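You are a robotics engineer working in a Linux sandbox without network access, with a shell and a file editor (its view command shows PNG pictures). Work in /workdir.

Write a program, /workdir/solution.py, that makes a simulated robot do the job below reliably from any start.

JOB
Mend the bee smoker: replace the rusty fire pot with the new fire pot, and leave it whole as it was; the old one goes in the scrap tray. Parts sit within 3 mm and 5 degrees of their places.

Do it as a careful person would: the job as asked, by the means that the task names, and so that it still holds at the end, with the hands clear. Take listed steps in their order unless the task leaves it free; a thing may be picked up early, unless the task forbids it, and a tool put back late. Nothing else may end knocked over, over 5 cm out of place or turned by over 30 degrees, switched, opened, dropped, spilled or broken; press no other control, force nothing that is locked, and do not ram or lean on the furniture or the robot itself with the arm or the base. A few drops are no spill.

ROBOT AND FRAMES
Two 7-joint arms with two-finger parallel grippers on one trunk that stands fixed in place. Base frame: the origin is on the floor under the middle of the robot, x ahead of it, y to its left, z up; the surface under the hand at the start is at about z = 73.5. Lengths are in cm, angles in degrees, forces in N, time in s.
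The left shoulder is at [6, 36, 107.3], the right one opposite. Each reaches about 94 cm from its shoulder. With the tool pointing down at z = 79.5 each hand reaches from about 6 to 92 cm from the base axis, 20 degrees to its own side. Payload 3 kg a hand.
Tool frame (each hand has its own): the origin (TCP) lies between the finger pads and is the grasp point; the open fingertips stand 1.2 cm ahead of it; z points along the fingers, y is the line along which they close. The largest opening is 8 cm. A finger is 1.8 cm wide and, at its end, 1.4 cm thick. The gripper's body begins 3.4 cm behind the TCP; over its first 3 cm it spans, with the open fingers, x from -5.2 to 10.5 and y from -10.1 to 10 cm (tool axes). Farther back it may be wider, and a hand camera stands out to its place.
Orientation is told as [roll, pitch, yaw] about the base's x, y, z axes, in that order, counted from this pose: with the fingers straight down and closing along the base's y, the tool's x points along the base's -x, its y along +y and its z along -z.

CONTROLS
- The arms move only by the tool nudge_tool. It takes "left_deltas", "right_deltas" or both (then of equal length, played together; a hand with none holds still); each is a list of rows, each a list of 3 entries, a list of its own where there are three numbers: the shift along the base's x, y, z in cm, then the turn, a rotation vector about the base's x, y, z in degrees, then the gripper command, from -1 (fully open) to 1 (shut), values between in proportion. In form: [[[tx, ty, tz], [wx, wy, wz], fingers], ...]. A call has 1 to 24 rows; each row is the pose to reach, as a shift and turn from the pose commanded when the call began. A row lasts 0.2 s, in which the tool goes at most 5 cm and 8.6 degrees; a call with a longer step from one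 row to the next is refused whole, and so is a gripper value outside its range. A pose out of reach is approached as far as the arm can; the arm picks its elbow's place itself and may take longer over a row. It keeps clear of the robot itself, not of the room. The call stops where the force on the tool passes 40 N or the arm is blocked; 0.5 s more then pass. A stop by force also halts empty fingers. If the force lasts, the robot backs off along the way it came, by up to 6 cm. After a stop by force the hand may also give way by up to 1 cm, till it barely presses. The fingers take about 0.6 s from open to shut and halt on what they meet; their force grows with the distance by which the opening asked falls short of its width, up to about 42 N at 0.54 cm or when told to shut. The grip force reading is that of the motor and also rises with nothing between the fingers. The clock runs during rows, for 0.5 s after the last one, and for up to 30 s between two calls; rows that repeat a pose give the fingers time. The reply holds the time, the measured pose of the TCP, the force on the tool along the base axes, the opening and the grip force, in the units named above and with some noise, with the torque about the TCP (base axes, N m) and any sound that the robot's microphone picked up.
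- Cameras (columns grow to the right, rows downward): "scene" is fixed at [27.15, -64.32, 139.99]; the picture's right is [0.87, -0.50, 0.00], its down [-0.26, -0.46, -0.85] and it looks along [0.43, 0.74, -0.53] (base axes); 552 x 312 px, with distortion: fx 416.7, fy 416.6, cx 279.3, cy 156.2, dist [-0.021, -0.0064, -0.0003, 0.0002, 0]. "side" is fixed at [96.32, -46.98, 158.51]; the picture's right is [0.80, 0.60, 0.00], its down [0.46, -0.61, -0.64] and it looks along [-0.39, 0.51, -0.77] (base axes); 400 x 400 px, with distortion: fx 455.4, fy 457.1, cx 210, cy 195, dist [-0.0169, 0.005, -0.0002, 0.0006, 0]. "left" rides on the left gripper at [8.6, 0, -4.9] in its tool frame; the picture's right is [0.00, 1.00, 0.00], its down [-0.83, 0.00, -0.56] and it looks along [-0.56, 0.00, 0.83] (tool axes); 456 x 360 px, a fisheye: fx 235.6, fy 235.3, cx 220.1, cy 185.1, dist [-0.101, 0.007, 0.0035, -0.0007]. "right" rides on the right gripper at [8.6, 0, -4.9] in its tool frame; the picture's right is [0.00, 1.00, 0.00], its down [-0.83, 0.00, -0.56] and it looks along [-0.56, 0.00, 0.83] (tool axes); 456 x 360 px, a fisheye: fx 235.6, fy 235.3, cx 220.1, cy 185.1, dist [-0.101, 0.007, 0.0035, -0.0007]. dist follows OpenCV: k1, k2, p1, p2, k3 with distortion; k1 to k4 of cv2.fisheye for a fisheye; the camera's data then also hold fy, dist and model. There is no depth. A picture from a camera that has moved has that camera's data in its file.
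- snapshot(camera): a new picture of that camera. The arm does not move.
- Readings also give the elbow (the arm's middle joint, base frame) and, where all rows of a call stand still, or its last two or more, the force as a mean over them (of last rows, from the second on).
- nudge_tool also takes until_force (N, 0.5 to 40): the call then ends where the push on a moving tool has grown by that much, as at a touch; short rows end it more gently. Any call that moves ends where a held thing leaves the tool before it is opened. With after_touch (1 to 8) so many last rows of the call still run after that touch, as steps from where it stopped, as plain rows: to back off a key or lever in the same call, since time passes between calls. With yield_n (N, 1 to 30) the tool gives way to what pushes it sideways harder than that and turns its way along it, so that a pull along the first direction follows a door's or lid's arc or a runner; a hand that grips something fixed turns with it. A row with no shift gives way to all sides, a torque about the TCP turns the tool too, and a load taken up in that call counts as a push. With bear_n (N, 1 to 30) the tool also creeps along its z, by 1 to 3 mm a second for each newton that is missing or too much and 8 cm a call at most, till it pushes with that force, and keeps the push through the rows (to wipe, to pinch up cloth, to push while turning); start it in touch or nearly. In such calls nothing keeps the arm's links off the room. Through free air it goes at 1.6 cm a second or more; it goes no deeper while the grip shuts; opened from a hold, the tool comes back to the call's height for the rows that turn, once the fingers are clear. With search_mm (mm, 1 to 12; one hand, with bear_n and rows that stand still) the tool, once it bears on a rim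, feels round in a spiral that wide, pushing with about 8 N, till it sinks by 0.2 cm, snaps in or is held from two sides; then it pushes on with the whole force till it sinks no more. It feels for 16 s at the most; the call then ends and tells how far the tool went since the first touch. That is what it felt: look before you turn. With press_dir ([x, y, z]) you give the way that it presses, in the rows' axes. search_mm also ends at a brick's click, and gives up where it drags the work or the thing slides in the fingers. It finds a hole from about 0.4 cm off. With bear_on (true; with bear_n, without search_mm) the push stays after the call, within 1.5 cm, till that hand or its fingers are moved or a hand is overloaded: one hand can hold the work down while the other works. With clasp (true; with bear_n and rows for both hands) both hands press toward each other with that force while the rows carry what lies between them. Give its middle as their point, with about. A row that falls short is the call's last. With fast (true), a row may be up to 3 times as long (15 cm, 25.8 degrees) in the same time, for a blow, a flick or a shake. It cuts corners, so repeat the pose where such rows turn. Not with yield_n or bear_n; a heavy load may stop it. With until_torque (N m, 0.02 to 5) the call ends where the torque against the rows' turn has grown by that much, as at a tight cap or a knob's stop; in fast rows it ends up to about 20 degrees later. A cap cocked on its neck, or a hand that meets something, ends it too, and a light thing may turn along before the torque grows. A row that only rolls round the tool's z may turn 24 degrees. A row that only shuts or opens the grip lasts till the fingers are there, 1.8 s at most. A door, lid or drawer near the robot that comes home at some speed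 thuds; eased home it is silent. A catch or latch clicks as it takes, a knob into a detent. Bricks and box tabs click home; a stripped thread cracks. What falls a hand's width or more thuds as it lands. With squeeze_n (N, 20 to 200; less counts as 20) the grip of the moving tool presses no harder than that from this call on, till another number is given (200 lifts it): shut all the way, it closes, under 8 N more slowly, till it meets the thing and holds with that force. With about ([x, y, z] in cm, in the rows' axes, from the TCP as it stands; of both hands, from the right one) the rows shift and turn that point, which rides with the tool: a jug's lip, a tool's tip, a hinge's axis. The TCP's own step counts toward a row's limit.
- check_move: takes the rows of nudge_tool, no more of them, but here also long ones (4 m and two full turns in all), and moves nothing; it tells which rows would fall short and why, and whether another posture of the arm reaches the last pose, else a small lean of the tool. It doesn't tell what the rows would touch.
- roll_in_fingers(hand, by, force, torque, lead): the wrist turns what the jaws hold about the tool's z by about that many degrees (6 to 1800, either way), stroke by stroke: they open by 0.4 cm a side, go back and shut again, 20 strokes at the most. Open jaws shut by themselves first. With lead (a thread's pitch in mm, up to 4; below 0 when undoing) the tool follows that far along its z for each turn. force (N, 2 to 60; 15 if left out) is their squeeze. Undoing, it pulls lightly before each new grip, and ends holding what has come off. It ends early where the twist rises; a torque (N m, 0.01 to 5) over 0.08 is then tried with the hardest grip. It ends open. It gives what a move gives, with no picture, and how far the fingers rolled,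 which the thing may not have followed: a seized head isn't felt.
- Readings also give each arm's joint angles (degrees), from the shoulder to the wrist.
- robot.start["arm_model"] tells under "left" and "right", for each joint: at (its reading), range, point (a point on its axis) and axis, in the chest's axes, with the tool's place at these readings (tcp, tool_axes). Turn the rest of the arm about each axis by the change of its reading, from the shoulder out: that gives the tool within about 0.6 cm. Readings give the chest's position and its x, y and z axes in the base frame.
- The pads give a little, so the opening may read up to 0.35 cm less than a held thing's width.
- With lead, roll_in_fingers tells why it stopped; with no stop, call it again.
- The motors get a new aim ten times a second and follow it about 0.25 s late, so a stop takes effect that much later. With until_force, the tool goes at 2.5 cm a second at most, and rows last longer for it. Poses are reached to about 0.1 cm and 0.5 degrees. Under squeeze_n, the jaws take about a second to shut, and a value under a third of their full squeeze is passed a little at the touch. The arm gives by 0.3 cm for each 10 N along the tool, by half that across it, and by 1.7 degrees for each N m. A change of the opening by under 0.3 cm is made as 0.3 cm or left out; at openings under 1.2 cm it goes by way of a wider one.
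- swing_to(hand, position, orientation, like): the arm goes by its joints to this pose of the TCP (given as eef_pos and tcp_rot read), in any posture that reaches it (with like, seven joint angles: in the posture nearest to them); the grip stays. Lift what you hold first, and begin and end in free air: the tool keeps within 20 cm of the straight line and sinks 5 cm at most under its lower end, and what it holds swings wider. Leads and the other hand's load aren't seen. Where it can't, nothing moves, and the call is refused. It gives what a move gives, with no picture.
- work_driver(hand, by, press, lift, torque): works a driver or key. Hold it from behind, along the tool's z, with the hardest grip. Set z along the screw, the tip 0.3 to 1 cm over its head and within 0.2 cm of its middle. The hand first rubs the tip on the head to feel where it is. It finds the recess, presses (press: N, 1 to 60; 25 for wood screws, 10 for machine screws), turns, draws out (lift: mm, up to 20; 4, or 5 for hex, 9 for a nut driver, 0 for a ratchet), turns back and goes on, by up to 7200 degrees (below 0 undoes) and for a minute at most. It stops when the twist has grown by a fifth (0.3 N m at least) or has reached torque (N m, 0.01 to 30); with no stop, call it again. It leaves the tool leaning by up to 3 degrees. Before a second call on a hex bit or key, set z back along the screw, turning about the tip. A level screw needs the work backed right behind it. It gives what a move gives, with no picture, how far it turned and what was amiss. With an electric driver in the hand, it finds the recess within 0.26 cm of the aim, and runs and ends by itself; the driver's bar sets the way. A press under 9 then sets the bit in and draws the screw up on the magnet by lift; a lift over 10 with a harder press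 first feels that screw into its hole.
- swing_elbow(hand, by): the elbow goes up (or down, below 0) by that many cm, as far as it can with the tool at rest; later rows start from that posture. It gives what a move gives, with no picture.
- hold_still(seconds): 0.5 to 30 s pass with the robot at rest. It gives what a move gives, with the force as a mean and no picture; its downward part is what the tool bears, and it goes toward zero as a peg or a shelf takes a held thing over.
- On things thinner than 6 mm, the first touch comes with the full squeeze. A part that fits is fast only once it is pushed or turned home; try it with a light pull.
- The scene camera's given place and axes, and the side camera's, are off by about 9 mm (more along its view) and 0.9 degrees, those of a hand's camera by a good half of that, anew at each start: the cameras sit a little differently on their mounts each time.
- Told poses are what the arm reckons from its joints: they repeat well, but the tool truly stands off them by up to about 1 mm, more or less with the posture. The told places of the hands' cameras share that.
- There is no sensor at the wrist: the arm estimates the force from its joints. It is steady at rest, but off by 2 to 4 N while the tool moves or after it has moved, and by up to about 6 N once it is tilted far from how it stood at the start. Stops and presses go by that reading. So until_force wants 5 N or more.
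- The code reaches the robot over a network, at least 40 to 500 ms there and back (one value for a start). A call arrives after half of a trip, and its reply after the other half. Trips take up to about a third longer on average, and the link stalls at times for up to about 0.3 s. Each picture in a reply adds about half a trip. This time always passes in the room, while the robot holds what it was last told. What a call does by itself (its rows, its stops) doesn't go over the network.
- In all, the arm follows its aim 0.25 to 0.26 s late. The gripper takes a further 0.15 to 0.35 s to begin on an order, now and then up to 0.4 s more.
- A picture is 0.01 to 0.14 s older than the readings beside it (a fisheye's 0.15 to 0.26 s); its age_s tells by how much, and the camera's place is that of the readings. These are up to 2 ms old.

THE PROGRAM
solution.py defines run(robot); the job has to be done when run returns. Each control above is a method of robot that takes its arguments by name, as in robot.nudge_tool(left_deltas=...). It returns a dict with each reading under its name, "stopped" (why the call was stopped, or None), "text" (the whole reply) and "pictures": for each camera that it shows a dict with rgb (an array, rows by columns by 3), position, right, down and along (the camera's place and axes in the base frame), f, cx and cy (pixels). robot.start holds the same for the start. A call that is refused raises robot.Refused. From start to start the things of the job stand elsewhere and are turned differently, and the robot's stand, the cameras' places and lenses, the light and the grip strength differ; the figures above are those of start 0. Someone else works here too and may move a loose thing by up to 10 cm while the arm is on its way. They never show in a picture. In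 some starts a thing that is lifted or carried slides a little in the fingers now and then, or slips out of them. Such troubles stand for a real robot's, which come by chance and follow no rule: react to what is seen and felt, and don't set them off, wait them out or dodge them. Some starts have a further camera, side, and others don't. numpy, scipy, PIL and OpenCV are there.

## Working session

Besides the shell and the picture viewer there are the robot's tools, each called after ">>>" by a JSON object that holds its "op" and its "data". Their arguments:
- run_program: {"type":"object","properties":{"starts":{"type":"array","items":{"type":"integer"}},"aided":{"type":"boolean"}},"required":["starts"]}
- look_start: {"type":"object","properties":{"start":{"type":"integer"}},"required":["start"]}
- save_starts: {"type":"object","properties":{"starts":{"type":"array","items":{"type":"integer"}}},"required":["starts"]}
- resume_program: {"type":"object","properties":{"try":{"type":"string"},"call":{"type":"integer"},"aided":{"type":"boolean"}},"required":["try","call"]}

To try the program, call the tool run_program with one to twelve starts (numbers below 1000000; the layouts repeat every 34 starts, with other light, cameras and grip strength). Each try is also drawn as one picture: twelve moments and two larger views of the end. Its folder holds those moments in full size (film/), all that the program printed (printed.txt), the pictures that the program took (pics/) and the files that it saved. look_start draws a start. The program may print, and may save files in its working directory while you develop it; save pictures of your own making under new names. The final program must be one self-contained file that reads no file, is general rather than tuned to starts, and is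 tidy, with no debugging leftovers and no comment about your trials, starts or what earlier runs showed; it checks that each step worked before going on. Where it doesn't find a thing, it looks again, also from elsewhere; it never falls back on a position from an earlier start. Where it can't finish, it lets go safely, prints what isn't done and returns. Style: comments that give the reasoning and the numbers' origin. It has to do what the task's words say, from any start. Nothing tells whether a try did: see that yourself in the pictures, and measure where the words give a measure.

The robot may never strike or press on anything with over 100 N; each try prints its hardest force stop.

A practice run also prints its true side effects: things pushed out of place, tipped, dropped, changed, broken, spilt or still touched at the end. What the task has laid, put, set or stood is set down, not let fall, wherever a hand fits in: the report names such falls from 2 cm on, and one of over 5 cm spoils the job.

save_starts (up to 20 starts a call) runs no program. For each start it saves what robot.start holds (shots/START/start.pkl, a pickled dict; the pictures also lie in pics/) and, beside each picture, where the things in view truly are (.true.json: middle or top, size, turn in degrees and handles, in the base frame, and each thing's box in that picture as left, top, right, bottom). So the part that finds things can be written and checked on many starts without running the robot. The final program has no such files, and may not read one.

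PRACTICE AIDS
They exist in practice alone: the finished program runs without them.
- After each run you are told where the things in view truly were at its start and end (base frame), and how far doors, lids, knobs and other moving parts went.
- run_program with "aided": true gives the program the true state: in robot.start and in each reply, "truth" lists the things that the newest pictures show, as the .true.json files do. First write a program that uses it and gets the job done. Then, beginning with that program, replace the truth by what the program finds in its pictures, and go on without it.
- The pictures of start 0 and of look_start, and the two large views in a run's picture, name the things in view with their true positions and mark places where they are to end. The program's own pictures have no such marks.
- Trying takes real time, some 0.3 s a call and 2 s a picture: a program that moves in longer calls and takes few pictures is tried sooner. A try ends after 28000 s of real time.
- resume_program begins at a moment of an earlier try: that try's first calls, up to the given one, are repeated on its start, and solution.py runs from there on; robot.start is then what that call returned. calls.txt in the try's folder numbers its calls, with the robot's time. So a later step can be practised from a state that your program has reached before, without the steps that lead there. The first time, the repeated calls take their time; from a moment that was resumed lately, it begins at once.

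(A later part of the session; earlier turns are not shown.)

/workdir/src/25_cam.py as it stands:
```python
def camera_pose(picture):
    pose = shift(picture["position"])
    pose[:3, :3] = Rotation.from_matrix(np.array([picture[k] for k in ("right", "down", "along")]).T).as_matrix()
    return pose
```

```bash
        self.let_go(nozzle)
        self.look(smoker, nozzle)
        error = inverse(smoker.pose @ lift(NOZZLE_SEAT)) @ nozzle.pose
        far, angle = gap_between(np.eye(4), error)
        nozzle.placed = far < 0.35 and angle < 5 and (snapped or error[2, 3] < 0.12)
        if nozzle.placed:
            nozzle.put(nozzle.pose, smoker, fast=True)

    def next_step(self):
        """What is to be done next, going by where the things are; None when all is done."""
        nozzle, mended = self.nozzle, self.old_pot.placed and self.new_pot.placed
        if nozzle.placed and mended:
            return None
        if not nozzle.held and gap_between(nozzle.pose, self.smoker.pose @ lift(NOZZLE_SEAT))[0] < 1.2:
            return self.take_nozzle_off
        if not (mended if nozzle.held else nozzle.standing and not self.in_tray(nozzle)):
            return lambda: self.park(nozzle)
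        if not self.old_pot.placed:
            return self.scrap_old_pot
        return self.put_nozzle_on if mended else self.fit_new_pot

    def regroup(self):
        """After a mishap: gets the hands clear, and finds what is no longer where it was."""
        for arm in sorted(self.arms, key=lambda a: self.load_of(a) is None):
            thing = self.load_of(arm)
            if thing and gap_between(arm.pose, self.taken_at)[0] < 2.8:
                self.lower(arm, self.taken_at, 0)       # it has not come free, so it goes back
                self.let_go(thing)
            elif thing:
                self.lift_clear(thing)
            elif arm.pose[2, 3] < BENCH + 27:           # among the things, whose tops reach 24 cm
                arm.set_fingers(min(arm.opening + 1.6, FULL_OPENING) if arm.opening > 0.5 else 0)
                arm.glide(lift(HOVER) @ arm.pose)
        for arm in self.arms:
            if not self.load_of(arm):
                self.stand_by(arm)
        self.look()

    def work(self):
        self.survey()
        shaken = False
        for _ in range(30):                             # the job has five steps; the rest is for mishaps
            try:
                if shaken:
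                    self.regroup()
                    shaken = False
                for thing in self.things:
                    if thing.lost:
                        self.find(thing)
                step = self.next_step()
                if step is None:
                    for arm in self.arms:
                        self.stand_by(arm)
                    self.look(self.smoker, self.tray, self.old_pot)
                    self.old_pot.placed = self.in_tray(self.old_pot)
                    if self.old_pot.placed:
                        return
                else:
                    step()
            except (Trouble, self.robot.Refused) as trouble:
                print("Trouble:", trouble)
                shaken = True
        raise Hopeless("too many mishaps")

    def give_up(self):
        """Sets down what is held, straight below if need be, and draws the hands back."""
        for arm in self.arms:
            thing = self.load_of(arm)
            with suppress(Trouble, Hopeless, self.robot.Refused):
                if thing:
                    self.park(thing)
            with suppress(Trouble, self.robot.Refused):
                if thing and thing.held:
                    self.lower(arm, lift(BENCH - apply(thing.pose, thing.skin)[:, 2].min()) @ arm.pose)
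                    self.let_go(thing)
        with suppress(Trouble, self.robot.Refused):
            self.regroup()


def run(robot):
    job = Job(robot)
    try:
        job.work()
        print("Done: the rusty fire pot is in the scrap tray, the new one is in the can, and the nozzle is back on.")
    except (Trouble, Hopeless, robot.Refused) as trouble:
        job.give_up()
        left = [text for thing, text in ((job.old_pot, "rusty fire pot into the scrap tray"),
                                         (job.new_pot, "new fire pot into the can"),
                                         (job.nozzle, "nozzle back on")) if not thing.placed]
        print(f"Stopped: {trouble}. Not done: {', '.join(left) or 'the last check'}.")
E
python3 - <<'E'
s=open('/workdir/src/00_head.py').read()
s=s.replace('from collections import namedtuple\n','from collections import namedtuple\nfrom contextlib import suppress\n')
s=s.replace('''    """A step could not be done or did not work out."""
''','''    """A step could not be done or did not work out; it can be tried anew."""


class Hopeless(Exception):
    """The job can't be finished."""
''')
open('/workdir/src/00_head.py','w').write(s)
E
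cat > dbg.py <<'E'


# ---------------------------------------------------------------- development only
import pickle,time,traceback
NAMES={'smoker':'bee smoker','nozzle':'smoker nozzle','rusty fire pot':'rusty fire pot','new fire pot':'new fire pot','scrap tray':'scrap tray','leaflet':'smoker leaflet'}
MID={'smoker':[3.59,0,6.4],'nozzle':[-0.51,0,6],'rusty fire pot':[0,0,7.25],'new fire pot':[0,0,7.25],'scrap tray':[0,0,1.5]}
LOG=[]; TR={}; ST={'n':0,'t':0,'tag':'start','job':None}
np.set_printoptions(suppress=True,precision=2,linewidth=200)
class Spy:
    def __init__(s,r): s.r=r; s.start=r.start; s.Refused=r.Refused
    def __getattr__(s,k):
        def f(**kw):
            o=getattr(s.r,k)(**kw); ST['n']+=1; ST['t']=o.get('clock',ST['t'])
            h=[l for l in o['text'].split('\n') if 'heard' in l]
            if h or (o['stopped'] and ('until_force' not in kw or 'as much as' not in o['stopped'])): print('      call',ST['n'],'t',ST['t'],(o['stopped'] or '')[:90],h)
            if kw.get('until_force',0)>20:
                side='left' if 'left_deltas' in kw else 'right'; print('      push',kw['until_force'],'z',o[side+'_eef_pos'][2],o[side+'_force'],bool(o['stopped']))
            note(o); return o
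        return f
def note(o):
    j=ST['job']
    if not o.get('pictures'): return
    tr={t['name']:t for t in o.get('truth') or []}; TR.update({k:(v,ST['n']) for k,v in tr.items()})
    for c,p in o['pictures'].items():
        if c in('left','right'):
            LOG.append(dict(tag=ST['tag'],n=ST['n'],cam=c,pic=p,truth=tr,arms={a.side:dict(pose=a.pose,joints=a.joints,opening=a.opening,mount=a.mount) for a in j.arms},
               things={t.name:(t.pose,t.holder.side if t.held else None) for t in j.things},
               state={t.name:(t.local,t.holder and (t.holder.side if t.held else t.holder.name),t.fast,t.standing,t.placed) for t in j.things}))
def compare(things,tag,always=False):
    for t in things:
        d,n=TR.get(NAMES[t.name],(None,0))
        if d is None or t.name not in MID or t.lost or (ST['n']-n>2 and not always): continue
        e=np.array(d['centre'])-apply(t.pose,np.array([MID[t.name]]))[0]
        yw=0 if 'pot' in t.name or d['tilt']>30 else wrap(d['yaw']-bearing(t.pose[:3,0]))
        if 'tray' in t.name: yw=wrap(2*yw)/2
        if norm(e)>0.25 or abs(yw)>2 or abs(d['tilt']-tilt_of(t.pose))>1.8: print('      OFF',tag,'view',len(LOG)-1,t.name,'held' if t.held else '',e.round(2),'yaw',round(yw,1),'tilt',d['tilt'],'believed',round(tilt_of(t.pose),1))
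def wrapm(cls,name,pre=None,post=None):
    f=getattr(cls,name)
    def g(s,*a,**k):
        if pre: pre(s,*a,**k)
        r=f(s,*a,**k)
        if post: post(s,r,*a,**k)
        return r
    setattr(cls,name,g)
def head(name):
    def pre(s,*a,**k):
        ST['tag']=name; print(f"{name} {a[0].name if a else ''} [call {ST['n']} t {ST['t']:.0f} view {len(LOG)}]")
        if name!='survey':
            pickle.dump(dict(n=ST['n'],mounts={x.side:x.mount for x in s.arms},fingers={x.side:x.fingers for x in s.arms},not_bench=s.not_bench,taken_at=s.taken_at,last_seen={t.name:v for t,v in s.last_seen.items()},
               state={t.name:(t.local,t.holder and (t.holder.side if t.held else t.holder.name),t.fast,t.standing,t.placed) for t in s.things}),open(f"state_{ST['n']}.pkl",'wb'))
    return pre
for n in('survey','take_nozzle_off','scrap_old_pot','fit_new_pot','put_nozzle_on','park','regroup','find'): wrapm(Job,n,head(n))
wrapm(Job,'survey',post=lambda s,r:(compare([s.smoker,s.tray,s.new_pot],'survey',True),print('   lost:',[t.name for t in s.things if t.lost]) if any(t.lost for t in s.things) else 0))
wrapm(Job,'look',post=lambda s,r,*a:compare(a,'look'))
wrapm(Job,'find',post=lambda s,r,t,*a:(print('   found',t.name,t.centre,'tilt',round(tilt_of(t.pose))),compare([t],'find')))
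wrapm(Job,'locate',post=lambda s,r,v,t,*a,**k:print(f'      locate {t.name} {r.merit:.2f} share {r.share:.2f} col {r.colour:.2f} n {r.seen:.0f}',t.centre.round(1),round(tilt_of(t.pose))) if ST['tag']=='find' or r.merit<0.8 else 0)
wrapm(Job,'plan_pick',post=lambda s,r,t,*a:print('   pick',t.name,r[0] and r[0].side,r[0] and round(180-tilt_of(r[1]))))
wrapm(Job,'lower',post=lambda s,r,*a:print('   lower',round(r,2)) if abs(r)>0.25 else 0)
wrapm(Job,'fit_new_pot',post=lambda s,r:print('   pot off',place_of(s.new_pot.local)[:2],s.new_pot.placed))
wrapm(Job,'put_nozzle_on',post=lambda s,r:print('   nozzle off',place_of(inverse(s.smoker.pose@lift(NOZZLE_SEAT))@s.nozzle.pose),rotvec_between(s.smoker.pose,s.nozzle.pose),s.nozzle.placed))
_init=Job.__init__
def init(s,robot):
    _init(s,robot); ST['job']=s; note(robot.start)
Job.__init__=init
_run=run
def run(robot):
    t0=time.process_time()
    try: _run(Spy(robot))
    finally:
        print('END call',ST['n'],'t',ST['t'],'cpu',round(time.process_time()-t0))
        pickle.dump((robot.start['arm_model'],LOG),open('views.pkl','wb'))
E
./build.sh solution.py dbg.py && python3 -c "import solution" && wc -l solution.py
```

```text
1579 solution.py
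```

>>> {"op": "run_program", "data": {"starts": [19], "aided": true}}

```text
start 19: the program ran to its end; ended at 239 s after 118 calls; force stops 0; side effects: none; picture: runs/019_start19/film.png
truly, at the start (base frame, cm): bee smoker middle [69.6, -11.0, 79.9], turned -89.0 degrees; new fire pot middle [66.7, -32.9, 80.7], turned -101.0 degrees; smoker nozzle middle [69.5, -7.0, 91.0], turned -89.0 degrees; porch scrap top [75.4, 13.1, 73.9], turned -64.0 degrees; scrap tray middle [75.4, 13.1, 75.0], turned -64.0 degrees
truly, at the end (base frame, cm): bee smoker middle [69.5, -10.8, 79.9], turned -88.0 degrees; new fire pot middle [69.5, -7.2, 81.2], turned -80.0 degrees; smoker nozzle middle [69.4, -6.8, 91.0], turned -88.0 degrees; rusty fire pot middle [75.5, 13.0, 81.2], turned -80.0 degrees; porch scrap top [75.4, 13.1, 73.9], turned -64.0 degrees
survey  [call 0 t 0 view 2]
take_nozzle_off  [call 18 t 38 view 10]
      call 31 t 73.8  ['heard: pop']
      OFF look view 15 nozzle held [-0.25  0.1   0.09] yaw 3.3 tilt 0 believed 0.7
park nozzle [call 36 t 82 view 16]
      OFF look view 17 nozzle held [-0.3   0.06  0.11] yaw 2.6 tilt 1 believed 0.3
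      OFF look view 19 nozzle  [-0.25  0.01 -0.  ] yaw 1.1 tilt 0 believed 0.0
scrap_old_pot  [call 48 t 106 view 20]
   pick rusty fire pot left 0
      OFF look view 21 rusty fire pot  [-0.26  0.1  -0.05] yaw 0 tilt 0 believed 0.0
      OFF look view 23 scrap tray  [-0.26  0.17  0.01] yaw 0.8 tilt 0 believed 0.0
      OFF look view 25 scrap tray  [-0.26  0.2   0.01] yaw 1.0 tilt 0 believed 0.0
fit_new_pot  [call 68 t 141 view 26]
   pick new fire pot right 0
   pot off [-0.08  0.08] True
put_nozzle_on  [call 89 t 183 view 32]
   pick nozzle left 0
      OFF look view 33 nozzle  [-0.27  0.06 -0.  ] yaw 0.5 tilt 0 believed 0.0
      OFF look view 37 nozzle held [-0.2   0.01 -0.16] yaw 0.7 tilt 0 believed 0.2
      call 110 t 225.8 stopped in row 20 (left hand): the force on the tool changed by as much as was asked; the  ['heard: snap']
      push 22 z 95.74 [0.6, -0.7, 0.8] True
   nozzle off [0.07 0.04 0.09] [ 0.33  0.03 -0.27] True
Done: the rusty fire pot is in the scrap tray, the new one is in the can, and the nozzle is back on.
END call 118 t 238.6 cpu 39
```

```bash
cd /workdir && ls && wc -l src/* dbg.py solution.py && cat build.sh && cat src/00_head* src/10_things*
```

```text
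aided.py
ba.py
build.sh
cam.py
crop.py
cs.py
data.py
dbg.py
dims.pkl
dump.py
e1.py
e2.py
e3.py
e4.py
e5.py
e6.py
e7.py
e8.py
e9.py
f1.py
f2.py
fake.py
g1.py
h1.py
l1.py
l2.py
l3.py
lay.py
lib0.py
m2.py
ml.py
mont.py
mounts.pkl
mv.py
off.py
old
p1.py
pics
runs
s1.py
s2.py
shapes.py
shots
solution.py
src
start0
t.py
t1.py
t2.py
trs.sh
v
v1.py
v2.py
zz.py
   109 src/00_head.py
   223 src/10_things.py
   109 src/20_kin.py
     6 src/25_cam.py
   156 src/30_motion.py
   243 src/40_vision.py
   129 src/45_eyes.py
   279 src/50_job.py
   254 src/60_steps.py
    71 dbg.py
  1579 solution.py
  3158 total
#!/bin/bash
# build.sh out extra... : concatenates the sources
out=$1; shift
cat src/00_head.py src/10_things.py src/20_kin.py src/25_cam.py src/30_motion.py src/40_vision.py src/45_eyes.py src/50_job.py src/60_steps.py "$@" > $out
"""Mends the bee smoker: nozzle off, rusty fire pot into the scrap tray, new fire pot in, nozzle on.

Lengths are in cm and angles in degrees. A pose is a 4 x 4 matrix in the base frame; most helpers also take
stacks of poses, so that hundreds of grasps or paths can be weighed at once.
"""
from collections import namedtuple
from contextlib import suppress

import cv2
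import numpy as np
from scipy import ndimage
from scipy.spatial import ConvexHull, cKDTree
from scipy.spatial.transform import Rotation

BENCH = 73.5                                  # height of the bench top, from the task
UP = np.array([0.0, 0.0, 1.0])


class Trouble(Exception):
    """A step could not be done or did not work out; it can be tried anew."""


class Hopeless(Exception):
    """The job can't be finished."""


# ---------------------------------------------------------------- poses

def shift(v):
    v = np.asarray(v, float)
    pose = np.tile(np.eye(4), v.shape[:-1] + (1, 1))
    pose[..., :3, 3] = v
    return pose


def turn(rotvec):
    rotvec = np.asarray(rotvec, float)
    pose = np.tile(np.eye(4), rotvec.shape[:-1] + (1, 1))
    pose[..., :3, :3] = Rotation.from_rotvec(rotvec.reshape(-1, 3), degrees=True).as_matrix().reshape(
        rotvec.shape[:-1] + (3, 3))
    return pose


def spin(angle, axis=2):
    """A turn about a coordinate axis, z unless told otherwise."""
    return turn(np.asarray(angle, float)[..., None] * np.eye(3)[axis])


def lift(height):
    return shift(np.asarray(height, float)[..., None] * UP)


def inverse(pose):
    return np.linalg.inv(pose)


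def apply(pose, points):
    return points @ np.swapaxes(pose[..., :3, :3], -1, -2) + pose[..., None, :3, 3]


def place_of(pose):
    return pose[..., :3, 3]


def rotvec_between(a, b):
    """The turn, in base axes, that takes pose a to pose b."""
    m = b[..., :3, :3] @ np.swapaxes(a[..., :3, :3], -1, -2)
    return Rotation.from_matrix(m.reshape(-1, 3, 3)).as_rotvec(degrees=True).reshape(m.shape[:-1])


def norm(v):
    return np.linalg.norm(v, axis=-1)


def unit(v):
    return v / np.maximum(norm(v), 1e-9)[..., None]


def bearing(v):
    return np.degrees(np.arctan2(v[..., 1], v[..., 0]))


def wrap(angle):
    return (angle + 180) % 360 - 180


def tilt_of(pose):
    return np.degrees(np.arccos(np.clip(pose[..., 2, 2], -1, 1)))


def gap_between(a, b):
    """Distance and angle between two poses."""
    return norm(place_of(b) - place_of(a)), norm(rotvec_between(a, b))


def blend(a, b, steps):
    """The straight way from pose a to pose b, without a itself; the steps run along the first axis."""
    a, b = np.broadcast_arrays(a, b)
    s = (np.arange(1, steps + 1) / steps).reshape((-1,) + (1,) * (a.ndim - 1))
    poses = turn(s * rotvec_between(a, b)) @ a
    poses[..., :3, 3] = place_of(a) + s * (place_of(b) - place_of(a))
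    return poses


def combinations(*choices):
    """Every combination of the choices, as one flat array for each."""
    return [g.ravel() for g in np.meshgrid(*[np.asarray(c, float) for c in choices], indexing="ij")]


# ---------------------------------------------------------------- the things of the job
# Each thing is a few convex parts in a frame of its own, z up, origin under its axis. The sizes are measured
# from pictures of the parts. The smoker's x points from the can to the bellows; the nozzle shares that frame's
# directions, so its spout lies at -x.

POT_RADIUS, POT_HEIGHT = 2.92, 14.5
CAN_FLOOR, CAN_RIM = 0.4, 12.55
BELLOWS_TOP = 12.75
NOZZLE_SEAT = 11.5                            # height of the nozzle's lower edge when it is home
KNOB = np.array([1.16, 0.0, 10.7])            # the point of the wooden knob that is gripped
KNOB_RADIUS = 1.14
TRAY_FLOOR = 0.4
NOWHERE = lift(-500)                          # the pose of a thing not found yet: out of sight and out of the way

# A colour is a range each of lightness, redness and blueness: the logs of green, red / green and blue / green,
# in a picture that has been divided by the colour of the bench. That takes out the light and the camera's cast.
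ANY = (-9, 9)
COLOURS = {
    "bench": ((-0.45, 0.4), (-0.07, 0.08), (-0.09, 0.1)),
    "copper": (ANY, (0.15, 9), (-9, -0.03)),
    "rust": ((-9, -0.35), (0.17, 9), (-0.04, 0.2)),
    "leather": ((-1.4, -0.6), (0.04, 0.2), (0.12, 0.32)),
    "black": ((-9, -0.45), (-9, -0.07), (0.2, 9)),
    "grey": ((-0.5, 9), (-9, -0.08), (0.16, 9)),
    "dark": ((-9, -0.45), ANY, ANY),
    "hollow": ((-9, -0.8), ANY, ANY),
}


def ring(radius, z, x=0.0, y=0.0):
    a = np.linspace(0, 2 * np.pi, 48, endpoint=False)
    return np.stack([x + radius * np.cos(a), y + radius * np.sin(a), z + 0 * a], -1)


def prism(outline, half_width):
    """An outline of (x, z) points drawn out along y."""
    return np.array([(x, y, z) for x, z in outline for y in (-half_width, half_width)], float)


def box(x, y, z):
    return np.stack(combinations(x, y, z), -1)


def thinned(points, spacing):
    """The numbers of those points that are left when one is kept in each cell of a grid."""
    return np.unique((points / spacing).round(), axis=0, return_index=True)[1]


class Solid:
    """A convex part that takes up room and hides what is behind it."""

    def __init__(self, *corners):
        self.corners = np.concatenate(corners)
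        hull = ConvexHull(self.corners)
        self.planes = np.unique(hull.equations.round(4), axis=0)
        self.middle = self.corners.mean(0)
        self.radius = norm(self.corners - self.middle).max()
        steps = np.linspace(0, 1, int(4 * self.radius) + 2)
        a, b = combinations(steps, steps)
        skin = (np.stack([a, b, 1 - a - b], -1)[a + b < 1.001] @ self.corners[hull.simplices]).reshape(-1, 3)
        self.skin = skin[thinned(skin, 0.6)]

    def over_planes(self, points):
        """How far the points lie outside each of its faces."""
        return points @ self.planes[:, :3].T + self.planes[:, 3]

    def distance(self, eye, rays):
        """How far each ray goes from the eye till it meets this part; infinite for those that pass by."""
        far = np.full(len(rays), np.inf)
        near = norm(np.cross(rays, self.middle - eye)) < self.radius
        pace = rays[near] @ self.planes[:, :3].T + 1e-12
        at = -self.over_planes(eye) / pace
        enter, leave = np.where(pace < 0, at, 0).max(-1), np.where(pace > 0, at, np.inf).min(-1)
        far[near] = np.where(enter < leave, enter, np.inf)
        return far


class Patch:
    """Parts of one colour. Pictures show them as an outline, and as spots that have that colour.

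    Without a colour only the outline counts. A mirror has its colour only where it reflects the ceiling.
    """

    def __init__(self, colour, *solids, mirror=False):
        self.colour, self.solids, self.mirror = colour, solids, mirror
        spots, normals = [], []
        for solid in solids:
            skin = solid.skin[thinned(solid.skin, max(2.0, solid.radius / 4))]
            for other in solids:
                skin = skin[(other.over_planes(skin).max(-1) > 0.1) | (other is solid)]
            normals.append(unit(np.exp(solid.over_planes(skin) / 0.2) @ solid.planes[:, :3]))
            spots.append(skin - 0.4 * normals[-1])
        self.spots, self.normals = np.concatenate(spots), np.concatenate(normals)

    def outline(self, eye):
        """Points of the outline as seen from the eye, and at each the direction out of it."""
        points, outward = [], []
        for solid in self.solids:
            p, n = outline_of(solid.corners, eye)
            free = np.ones(len(p), bool)
            for other in self.solids:
                free &= np.isinf(other.distance(eye, unit(p + 0.1 * n - eye))) | (other is solid)
            points.append(p[free])
            outward.append(n[free])
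        return np.concatenate(points), np.concatenate(outward)


class Face:
    """A flat patch, which shows from one side only."""
    mirror = False

    def __init__(self, colour, corners, facing=UP):
        self.colour, self.facing = colour, unit(np.asarray(facing, float))
        self.corners = corners + 0.02 * self.facing
        self.middle = self.corners.mean(0)
        rim = self.corners[::max(1, len(corners) // 8)] - self.middle
        self.spots = self.middle + np.concatenate([0.4 * rim, 0.85 * rim])
        self.normals = np.tile(self.facing, (len(self.spots), 1))

    def outline(self, eye):
        if unit(eye - self.middle) @ self.facing < 0.25:
            return np.zeros((2, 0, 3))
        return outline_of(self.corners, eye)


def outline_of(corners, eye):
    """Points about 3 pixels (0.013 radians) apart on the outline of a convex part, with their outward normals."""
    rays = unit(corners - eye)
    ahead = unit(rays.mean(0))
    if (rays @ ahead).min() < 0.05:
        return np.zeros((2, 0, 3))
    across = unit(np.cross(ahead, np.eye(3)[np.argmin(np.abs(ahead))]))
    flat = (rays / (rays @ ahead)[:, None]) @ np.stack([across, np.cross(ahead, across)], -1)
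    loop = cv2.convexHull(flat.astype(np.float32), returnPoints=False)[:, 0]
    a, b = loop, np.roll(loop, -1)
    along = np.concatenate([[0], np.cumsum(norm(rays[b] - rays[a]))])
    at = np.interp(np.arange(0.0065, along[-1], 0.013), along, np.arange(len(along)))
    a, b, share = a[at.astype(int)], b[at.astype(int)], (at % 1)[:, None]
    normals = unit(np.cross(rays[a], rays[b]))
    return corners[a] + share * (corners[b] - corners[a]), -normals * np.sign(normals @ ahead)[:, None]


class Thing:
    """Its patches' colours tell roughly where it is, and its outlines tell exactly."""

    def __init__(self, name, solids, patches, outlines, grip=(0, 0, 0), width=None, opening=None):
        self.name, self.solids, self.patches, self.outlines = name, solids, patches, outlines
        self.grip, self.width = np.array(grip, float), width     # the point to hold it by and its width there
        self.opening = opening                  # how far the fingers open to take it
        self.skin = np.concatenate([s.skin for s in solids])
        self.middle = (self.skin.min(0) + self.skin.max(0)) / 2
        self.local = NOWHERE                    # its pose in the base frame, or in the frame of its holder
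        self.holder = None                      # the arm that holds it, or the thing that it sits in or on
        self.fast = False                       # whether it is snapped onto that thing
        self.standing = False                   # whether it stands flat on the bench or on another floor
        self.placed = False                     # whether a hand has put it where the job wants it

    @property
    def pose(self):
        return self.local if self.holder is None else self.holder.pose @ self.local

    @property
    def centre(self):
        return apply(self.pose, self.middle[None])[0]

    @property
    def lost(self):
        return self.pose[2, 3] < 0

    @property
    def held(self):
        return isinstance(self.holder, Arm)

    def put(self, pose, holder=None, fast=False, standing=False):
        self.local = pose if holder is None else inverse(holder.pose) @ pose
        self.holder, self.fast, self.standing = holder, fast, standing


def make_pot(name, rusty):
    body = Solid(ring(POT_RADIUS, 0), ring(POT_RADIUS, POT_HEIGHT))
    wall = Patch("rust" if rusty else "grey", body, mirror=not rusty)
    wall.spots, wall.normals = [a[wall.normals[:, 2] < 0.3] for a in (wall.spots, wall.normals)]     # it has no lid
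    patches = [wall, Face("hollow", ring(2.62, POT_HEIGHT))]
    return Thing(name, [body], patches, patches, UP * (POT_HEIGHT - 0.6), 2 * POT_RADIUS, 8.0)


def make_smoker():
    can = Solid(ring(3.9, 0), ring(3.9, NOZZLE_SEAT))
    shoulder = Solid(ring(4.1, NOZZLE_SEAT), ring(3.4, CAN_RIM))
    boards = [Solid(prism([(5.38, 0), (6.02, 0), (6.02, BELLOWS_TOP), (5.38, BELLOWS_TOP)], 2.82)),
              Solid(prism([(6.7, 0.2), (7.39, 0), (11.17, 12.44), (10.49, 12.65)], 2.82))]
    leather = Solid(prism([(6.02, 0.5), (6.8, 0.5), (10.4, 12.3), (6.02, 12.3)], 2.6))
    top = Face("leather", prism([(6.06, 12.3), (10.38, 12.3)], 2.6))
    outlines = [top, Face("dark", ring(3.42, 12.4)), *[Patch(None, part) for part in (shoulder, *boards)],
                *[Face(None, ring(4.28, z)) for z in (1.88, 5.88, 9.76)]]                  # the cage's hoops
    return Thing("smoker", [can, shoulder, leather, *boards], [top, Patch("dark", leather)], outlines)


def make_nozzle():
    seam, neck, spout = ring(4.06, 3.9), ring(0.95, 10.0, -3.62), ring(0.93, 10.8, -4.14)
    shell = [Solid(ring(4.08, 0), seam), Solid(seam, neck), Solid(neck, spout)]
    stem = Solid(ring(0.35, 6, KNOB[0]), ring(0.35, 9, KNOB[0]))
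    knob = Solid(*[ring(r, z, KNOB[0]) for r, z in ((0.74, 9), (KNOB_RADIUS, 9.4), (KNOB_RADIUS, 11.6), (0.74, 12))])
    patches = [Patch("copper", *shell), Face("black", spout)]
    return Thing("nozzle", [*shell, stem, knob], patches, [*patches, Patch(None, knob)], KNOB, 2 * KNOB_RADIUS, 3.8)


def make_tray():
    walls = [Solid(box((s * 9.1, s * 9.5), (-6.5, 6.5), (0, 3))) for s in (-1, 1)]
    walls += [Solid(box((-9.5, 9.5), (s * 6.1, s * 6.5), (0, 3))) for s in (-1, 1)]
    rounded = Solid(*[ring(1.1 + z / 15, z, x, y)[::4] for x, y, z in box((-8.1, 8.1), (-5.1, 5.1), (0, 3.02))])
    patches = [Patch("black", rounded)]
    return Thing("scrap tray", walls, patches, patches)


def make_leaflet():
    """A sheet that leans at 60 degrees. The wall has its colour, so it is known by its drawing from above."""
    def drawn(colour, corners):
        return Face(colour, apply(spin(-60, axis=1), corners), spin(-60, axis=1)[:3, 2])
    stand = Solid(prism([(0, 0), (19.3, 0), (15.3, 26.5)], 21))
    patches = [drawn("rust", ring(4.7, 0, 6.9, -6.6)), drawn("dark", box((3.7, 9.9), (-19, -12.7), [0])),
               drawn("dark", box((16.5, 23), (10.5, 18), [0])), drawn("grey", box((0, 15, 30.6), (-21, 21), [0]))]
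    return Thing("leaflet", [stand], patches, patches[:2] + patches[3:])
```

```bash
cd /workdir && cat src/50_job* 
```

```text
# ---------------------------------------------------------------- getting about and looking

class Scout(Scene):
    """Moves the hands through free air, and finds the things with their cameras."""

    def __init__(self, robot):
        super().__init__()
        self.robot = robot
        self.arms = [Arm(robot, side, self.listen) for side in ("left", "right")]
        self.last_seen = {}

    def listen(self, reply):
        """Takes in the readings of each reply, and notices when a hand has lost what it held."""
        for arm in self.arms:
            arm.read(reply)
        for arm in self.arms:
            thing = self.load_of(arm)
            if thing and (arm.opening < thing.width / 2 or f"{arm.side} hand): the held thing left" in reply["text"]):
                self.lose(thing)
                raise Trouble(f"the {thing.name} slipped out of the fingers")

    def lose(self, thing):
        self.last_seen[thing], thing.placed = thing.centre, False
        thing.put(NOWHERE)

    def other(self, arm):
        return self.arms[arm is self.arms[0]]

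    def load_of(self, arm):
        return next((t for t in self.things if t.holder is arm), None)

    def room(self, arm=None, near=(), without=()):
        things = [t for t in self.things if t not in without and (arm is None or t.holder is not arm)]
        return Room(things, None if arm is None else self.other(arm), near)

    def travel(self, arm, goal):
        path = find_way(arm, goal, self.room(arm), self.load_of(arm))
        if path is None:
            raise Trouble(f"no clear way for the {arm.side} hand")
        reply = arm.trace(path, 0.9 if self.load_of(arm) is None else 0.5)
        if reply["stopped"] or gap_between(arm.pose, goal)[0] > 1.5:
            raise Trouble(f"the {arm.side} hand was stopped on its way")

    def point_camera(self, arm, places, cost, target):
        """Brings the camera, upright and facing the target, to the best of these places. False if none will do."""
        along = unit(target - places)
        right = unit(np.cross(UP, along))
        cameras = shift(places)
        cameras[:, :3, :3] = np.stack([right, np.cross(along, right), along], -1)
        stations = cameras @ inverse(arm.mount)
        cost = cost + 3 * rate(arm, stations[None], self.room(arm), FULL_OPENING)[0]
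        for best in np.argsort(cost)[:4]:
            if np.isfinite(cost[best]) and find_way(arm, stations[best], self.room(arm)) is not None:
                arm.fingers = -1
                if gap_between(arm.pose, stations[best])[0] > 3:
                    self.travel(arm, stations[best])
                return True
        return False

    def view_from(self, arm, target, side=0, distance=32, slope=55):
        """Brings the camera about that far from the target, so many degrees round from the arm's own side."""
        d_side, d_distance, d_slope = combinations([-40, -20, 0, 20, 40], [0, 6, 12], [-12, 0, 12, 22])
        angle = bearing(arm.chain.shoulder - target) + arm.chain.inward * side + d_side
        offset = (spin(angle) @ spin(-slope - d_slope, axis=1))[:, :3, 0] * (distance + d_distance)[:, None]
        return self.point_camera(arm, target + offset, (d_side / 40) ** 2 + (d_distance / 12) ** 2 + (d_slope / 20) ** 2,
                                 target)

    def stand_by(self, arm, work=BENCH_MIDDLE):
        """Draws an empty hand back to its own side, well away from the work, with the bench in sight."""
        x, y, z = combinations([38, 46], [46, 54, 62], [110, 116])
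        places = np.stack([x, -arm.chain.inward * y, z], -1)
        if not self.point_camera(arm, places, 2 * want(np.abs(places[:, 1] - work[1]), 50) + (y + z) / 100,
                                 (work + BENCH_MIDDLE) / 2 + 8 * UP):
            raise Trouble(f"no free place for the {arm.side} hand")

    def shoot(self, arm):
        return View(self.robot.snapshot(camera=arm.side)["pictures"][arm.side], arm, self.arms)

    def look(self, *wanted):
        """Measures these things anew and checks that the others are still there. Says whether one has shifted."""
        views = [self.shoot(arm) for arm in self.arms]
        before = [t.pose for t in wanted]
        for thing in [*wanted, *[t for t in self.things if t not in wanted and not t.held]]:
            if thing.lost or thing.fast:
                continue
            if not self.measure(views, thing) if thing in wanted else self.gone(views, thing):
                if not thing.held:
                    self.lose(thing)
                raise Trouble(f"the {thing.name} is not where it was")
        return any(max(np.array(gap_between(a, t.pose)) / (1.5, 12)) > 1 for a, t in zip(before, wanted))

    def views_round(self, target):
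        """Pictures of a place from two sides, by the nearer of the empty hands."""
        free = sorted((arm for arm in self.arms if not self.load_of(arm)), key=lambda a: norm(a.chain.shoulder - target))
        for arm in free[1:]:
            self.stand_by(arm, target)
        return [self.shoot(free[0]) for side in (-50, 40) if self.view_from(free[0], target, side, 34)]

    def find(self, thing, views=()):
        """Searches the bench for a thing. A guess counts only once two pictures from nearby bear it out."""
        views = list(views) or [self.shoot(arm) for arm in self.arms]
        spots = [self.last_seen.get(thing, BENCH_MIDDLE), *(BENCH_MIDDLE + box((-12, 16), (-26, 26), [0]))]
        for spot in spots:
            if self.locate(views, thing).merit > 0.7:
                spot = thing.centre
            else:
                thing.put(NOWHERE)
            new = self.views_round(np.array([*spot[:2], min(spot[2], BENCH + 12)]))
            if new and self.locate(new, thing, spot, 20).merit > 0.8:
                return
            views = views[-6:] + new
            thing.put(NOWHERE)
        raise Hopeless(f"the {thing.name} is nowhere on the bench")

    def survey(self):
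        """Finds everything, and with it how the two cameras sit on their mounts."""
        views = [View(self.robot.start["pictures"][arm.side], arm, self.arms) for arm in self.arms]
        for arm in self.arms:
            self.stand_by(arm)
            views.append(self.shoot(arm))
        spots = list(BENCH_MIDDLE + box([0], (-20, 20, 0), [12]))
        while self.locate(views, self.smoker).colour < 0.25:        # the cameras are too far off yet to go by edges
            self.smoker.put(NOWHERE)
            if not spots:
                raise Hopeless("the smoker is nowhere on the bench")
            views = views[-2:] + self.views_round(spots.pop())
        # Three very different views of the smoker by each hand tell its pose apart from the cameras' errors.
        for arm in self.arms:
            self.stand_by(self.other(arm), self.smoker.centre)
            for station in ((-45, 30, 55), (35, 28, 70), (0, 30, 40)):
                if self.view_from(arm, place_of(self.smoker.pose) + 14 * UP, *station):
                    views.append(self.shoot(arm))
        doubts = {self.smoker: SLID, **{arm: MOUNTED for arm in self.arms}}
        align(views, doubts, self.things, 1.5)
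        for thing in (self.leaflet, self.tray, self.new_pot):
            if self.locate(views, thing, standing=True).merit > 0.75:
                doubts[thing] = SLID
            else:
                thing.put(NOWHERE)
        align(views, doubts, self.things, 0.4)
        self.map_bench(views)


# ---------------------------------------------------------------- choosing grasps and places

HOVER = 6.0                                   # the hand stops this far over a grasp to look at it


def grasps_of(thing, leans, depths=(0,)):
    """Tool poses in the thing's frame, and the direction of each. Knob and pots are round, so the fingers may
    close across them in any direction, and the tool may lean about that direction."""
    direction, lean, depth = combinations(np.arange(0, 360, 15), leans, depths)
    return lift(-depth) @ shift(thing.grip) @ spin(direction) @ spin(lean, axis=1) @ TOOL_DOWN, direction


def rocking(angle):
    """The nozzle tipped toward its spout, about that side of its lower edge, in the smoker's frame."""
    hinge = shift([-3.6, 0, NOZZLE_SEAT])
    return hinge @ spin(-np.asarray(angle, float), axis=1) @ inverse(hinge) @ lift(NOZZLE_SEAT)


def grasp_cost(arm, poses):
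    """An upright tool with the camera high up and the last joint near its middle sees and holds best."""
    return (((180 - tilt_of(poses)) / 60) ** 2 + want((poses @ arm.mount)[..., 2, 3] - poses[..., 2, 3] + 3, 6)
            + ((arm.chain.to_polar(poses)[..., 5] - 45 * arm.chain.inward) / 300) ** 2)


class Planner(Scout):
    def surroundings(self, thing, pose):
        """The things next to a thing in this pose, and how far it has to go straight up to be clear of them."""
        own = apply(pose, thing.skin)
        outline, beside, top = cKDTree(own[:, :2]), [], BENCH + 1.8
        for other in self.things:
            skin = apply(other.pose, other.skin)
            gap = outline.query(skin[:, :2], distance_upper_bound=7)[0]
            if other is not thing and not other.lost and gap.min() < 7:
                beside.append(other)
                top = skin[gap < (7 if other is self.tray else 1.5), 2].max(initial=top)
        return beside, max(top + 1.2 - own[:, 2].min(), 1.5)

    def free_spots(self, thing):
        """A few roomy places on the bare bench, in reach of both arms, well in from its edge, and not far to go."""
        spots = box(np.arange(42, 80, 3), np.arange(-39, 40, 3), [BENCH])
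        gap, edge = self.footprints(thing).query(spots[:, :2])[0], self.not_bench.query(spots[:, :2])[0]
        reach = np.max([norm((spots - arm.chain.shoulder)[:, :2]) for arm in self.arms], 0)
        cost = 3 * want(gap, 20) + 2 * want(edge, 22) + np.maximum(reach - 75, 0) / 20 + (
            norm((spots - thing.centre)[:, :2]) + norm(spots - place_of(self.smoker.pose))) / 150
        cost[(gap < 7) | (edge < 8)] = np.inf
        chosen = []
        while len(chosen) < 5 and np.isfinite(cost).any():
            chosen.append(spots[np.argmin(cost)])
            cost[norm(spots - chosen[-1]) < 9] = np.inf
        if not chosen:
            raise Hopeless("there is no free place on the bench")
        return shift(np.array(chosen))

    def drop_costs(self, arm, thing, in_hand, places, turns):
        """Weighs each of these holds at each of the places, turned in these ways about the vertical.
        Gives the costs (places x holds x turns) and the thing's poses (places x turns)."""
        goals, costs = places[:, None] @ spin(turns), []
        for rank, goal in enumerate(goals):
            beside, clear = self.surroundings(thing, goal[0])
            tools = (goal @ inverse(in_hand)[:, None]).reshape(-1, 4, 4)
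            cost = rate(arm, np.stack([lift(clear + 1) @ tools, tools]), self.room(None, beside, [thing]),
                        thing.opening)[0]
            costs.append((cost + grasp_cost(arm, tools) + rank / 10).reshape(len(in_hand), -1))
        return np.array(costs), goals

    def plan_drop(self, thing, places, free_turn):
        """The best pose at one of the places for a thing as it is held, or None."""
        arm = thing.holder
        costs, goals = self.drop_costs(arm, thing, thing.local[None], places, np.arange(0, 360 if free_turn else 1, 15))
        roll = arm.chain.to_polar(goals @ inverse(thing.local))[..., 5] - arm.chain.to_polar(arm.pose)[5]
        costs = (costs[:, 0] + np.abs(roll) / 300).ravel()
        return goals.reshape(-1, 4, 4)[np.argmin(costs)] if np.isfinite(costs.min()) else None

    def plan_pick(self, thing, places, free_turn):
        """The arm and the grasp that suit both where the thing is and one of the places where it is to go."""
        if tilt_of(thing.pose) < 30:
            grasps = grasps_of(thing, [0, -12, 12, -25, 25, -40, 40, -55, 55])[0]
        else:                                           # held a little short, so that the tips miss the bench
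            leans = [sign * lean for lean in (35, 45, 55, 65, 75, 90, 105) for sign in (-1, 1)]
            grasps = grasps_of(thing, leans, [0] if thing is self.nozzle else [0, 2.5, 5])[0] @ lift(-0.25)
        beside, clear = self.surroundings(thing, thing.pose)
        best = (np.inf, None, None)
        for arm in self.arms:
            tools = thing.pose @ grasps
            cost = rate(arm, np.stack([lift(max(clear, HOVER)) @ tools, tools]), self.room(None, [thing, *beside]),
                        thing.opening)[0]
            cost += grasp_cost(arm, tools) + (tools[:, 2, 1] / 0.3) ** 2        # fingers that close level
            short = np.argsort(cost)[:min(40, np.isfinite(cost).sum())]
            if len(short):
                total = cost[short] + self.drop_costs(arm, thing, inverse(grasps[short]), places,
                                                      np.arange(0, 360 if free_turn else 1, 30))[0].min((0, 2))
                if total.min() < best[0]:
                    best = (total.min(), arm, grasps[short[np.argmin(total)]])
        return best[1:]

    def plan_pull(self):
        """The arm and the grasp for the knob, and a pose (in the smoker's frame) in which the other hand holds
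        the bellows down with its shut fingers, clear of the first."""
        body = self.smoker.pose
        grasps, direction = grasps_of(self.nozzle, [0, -12, 12, -25, 25, -40, 40, -52, 52, -64, 64])
        pulls = np.stack([self.nozzle.pose @ grasps, lift(HOVER) @ self.nozzle.pose @ grasps,
                          body @ rocking(12) @ grasps])
        x, y, heading, lean, roll = combinations([7.3, 8.3], [0, -1.6, 1.6], np.arange(-120, 121, 15),
                                                 [25, 40, 55, 68], np.arange(0, 360, 45))
        presses = spin(heading) @ spin(lean, axis=1) @ spin(roll) @ TOOL_DOWN
        presses = shift(np.stack([x, y, BELLOWS_TOP + 0.6 + 0 * x], -1)) @ presses @ lift(-0.6)
        above = np.stack([lift(1.2) @ body @ presses, lift(HOVER) @ body @ presses])
        whole = [self.smoker, self.nozzle, self.old_pot, self.new_pot]
        whole = [t for t in whole if t in whole[:2] or t.holder is self.smoker]
        room = self.room(None, whole)
        best = (np.inf, None, None, None)
        for puller in self.arms:
            holder = self.other(puller)
            pull_cost, pull_track = rate(puller, pulls[:2], room, self.nozzle.opening)
            rock_cost, rock_track = rate(puller, pulls[2:], self.room(None, whole, [self.nozzle]), self.nozzle.width)
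            # Fingers that close along the smoker's x grip the knob so that it can't swing while it is rocked.
            pull_cost = (np.maximum(pull_cost, rock_cost) + grasp_cost(puller, pulls[0]) / 2
                         + want(np.abs(np.sin(np.radians(direction))), 0.7))
            pull_balls, pull_radii = puller.chain.balls(np.concatenate([pull_track, rock_track]), self.nozzle.opening)
            press_cost, press_track = rate(holder, above, room, 0.0)
            press_cost += (x - 7.3) * 0.3 + np.abs(y) * 0.15 + (lean / 100) ** 2 + want(
                (above[0] @ holder.mount)[:, 2, 3] - above[0, :, 2, 3] + 6, 8)
            press_balls, press_radii = holder.chain.balls(press_track[0], 0.0)
            for k in np.argsort(pull_cost):
                rest = np.flatnonzero(pull_cost[k] + press_cost < best[0])
                for use in (press_radii > 3, slice(None)):      # the big balls first, as they rule out most pairs
                    gap = gap_of_balls(pull_balls[:, k, None][:, :, use], pull_radii[use],
                                       press_balls[rest][:, use], press_radii[use]).min(0, initial=np.inf)
                    total = pull_cost[k] + press_cost[rest] + 3 * want(gap - 1.5, 4.5)
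                    keep = np.argsort(np.where(gap > 2.4, total, np.inf))[:min(40, (gap > 2.4).sum())]
                    rest, total = rest[keep], total[keep]
                if len(rest) and total[0] < best[0]:
                    best = (total[0], puller, grasps[k], presses[rest[0]])
        return best[1:]
```

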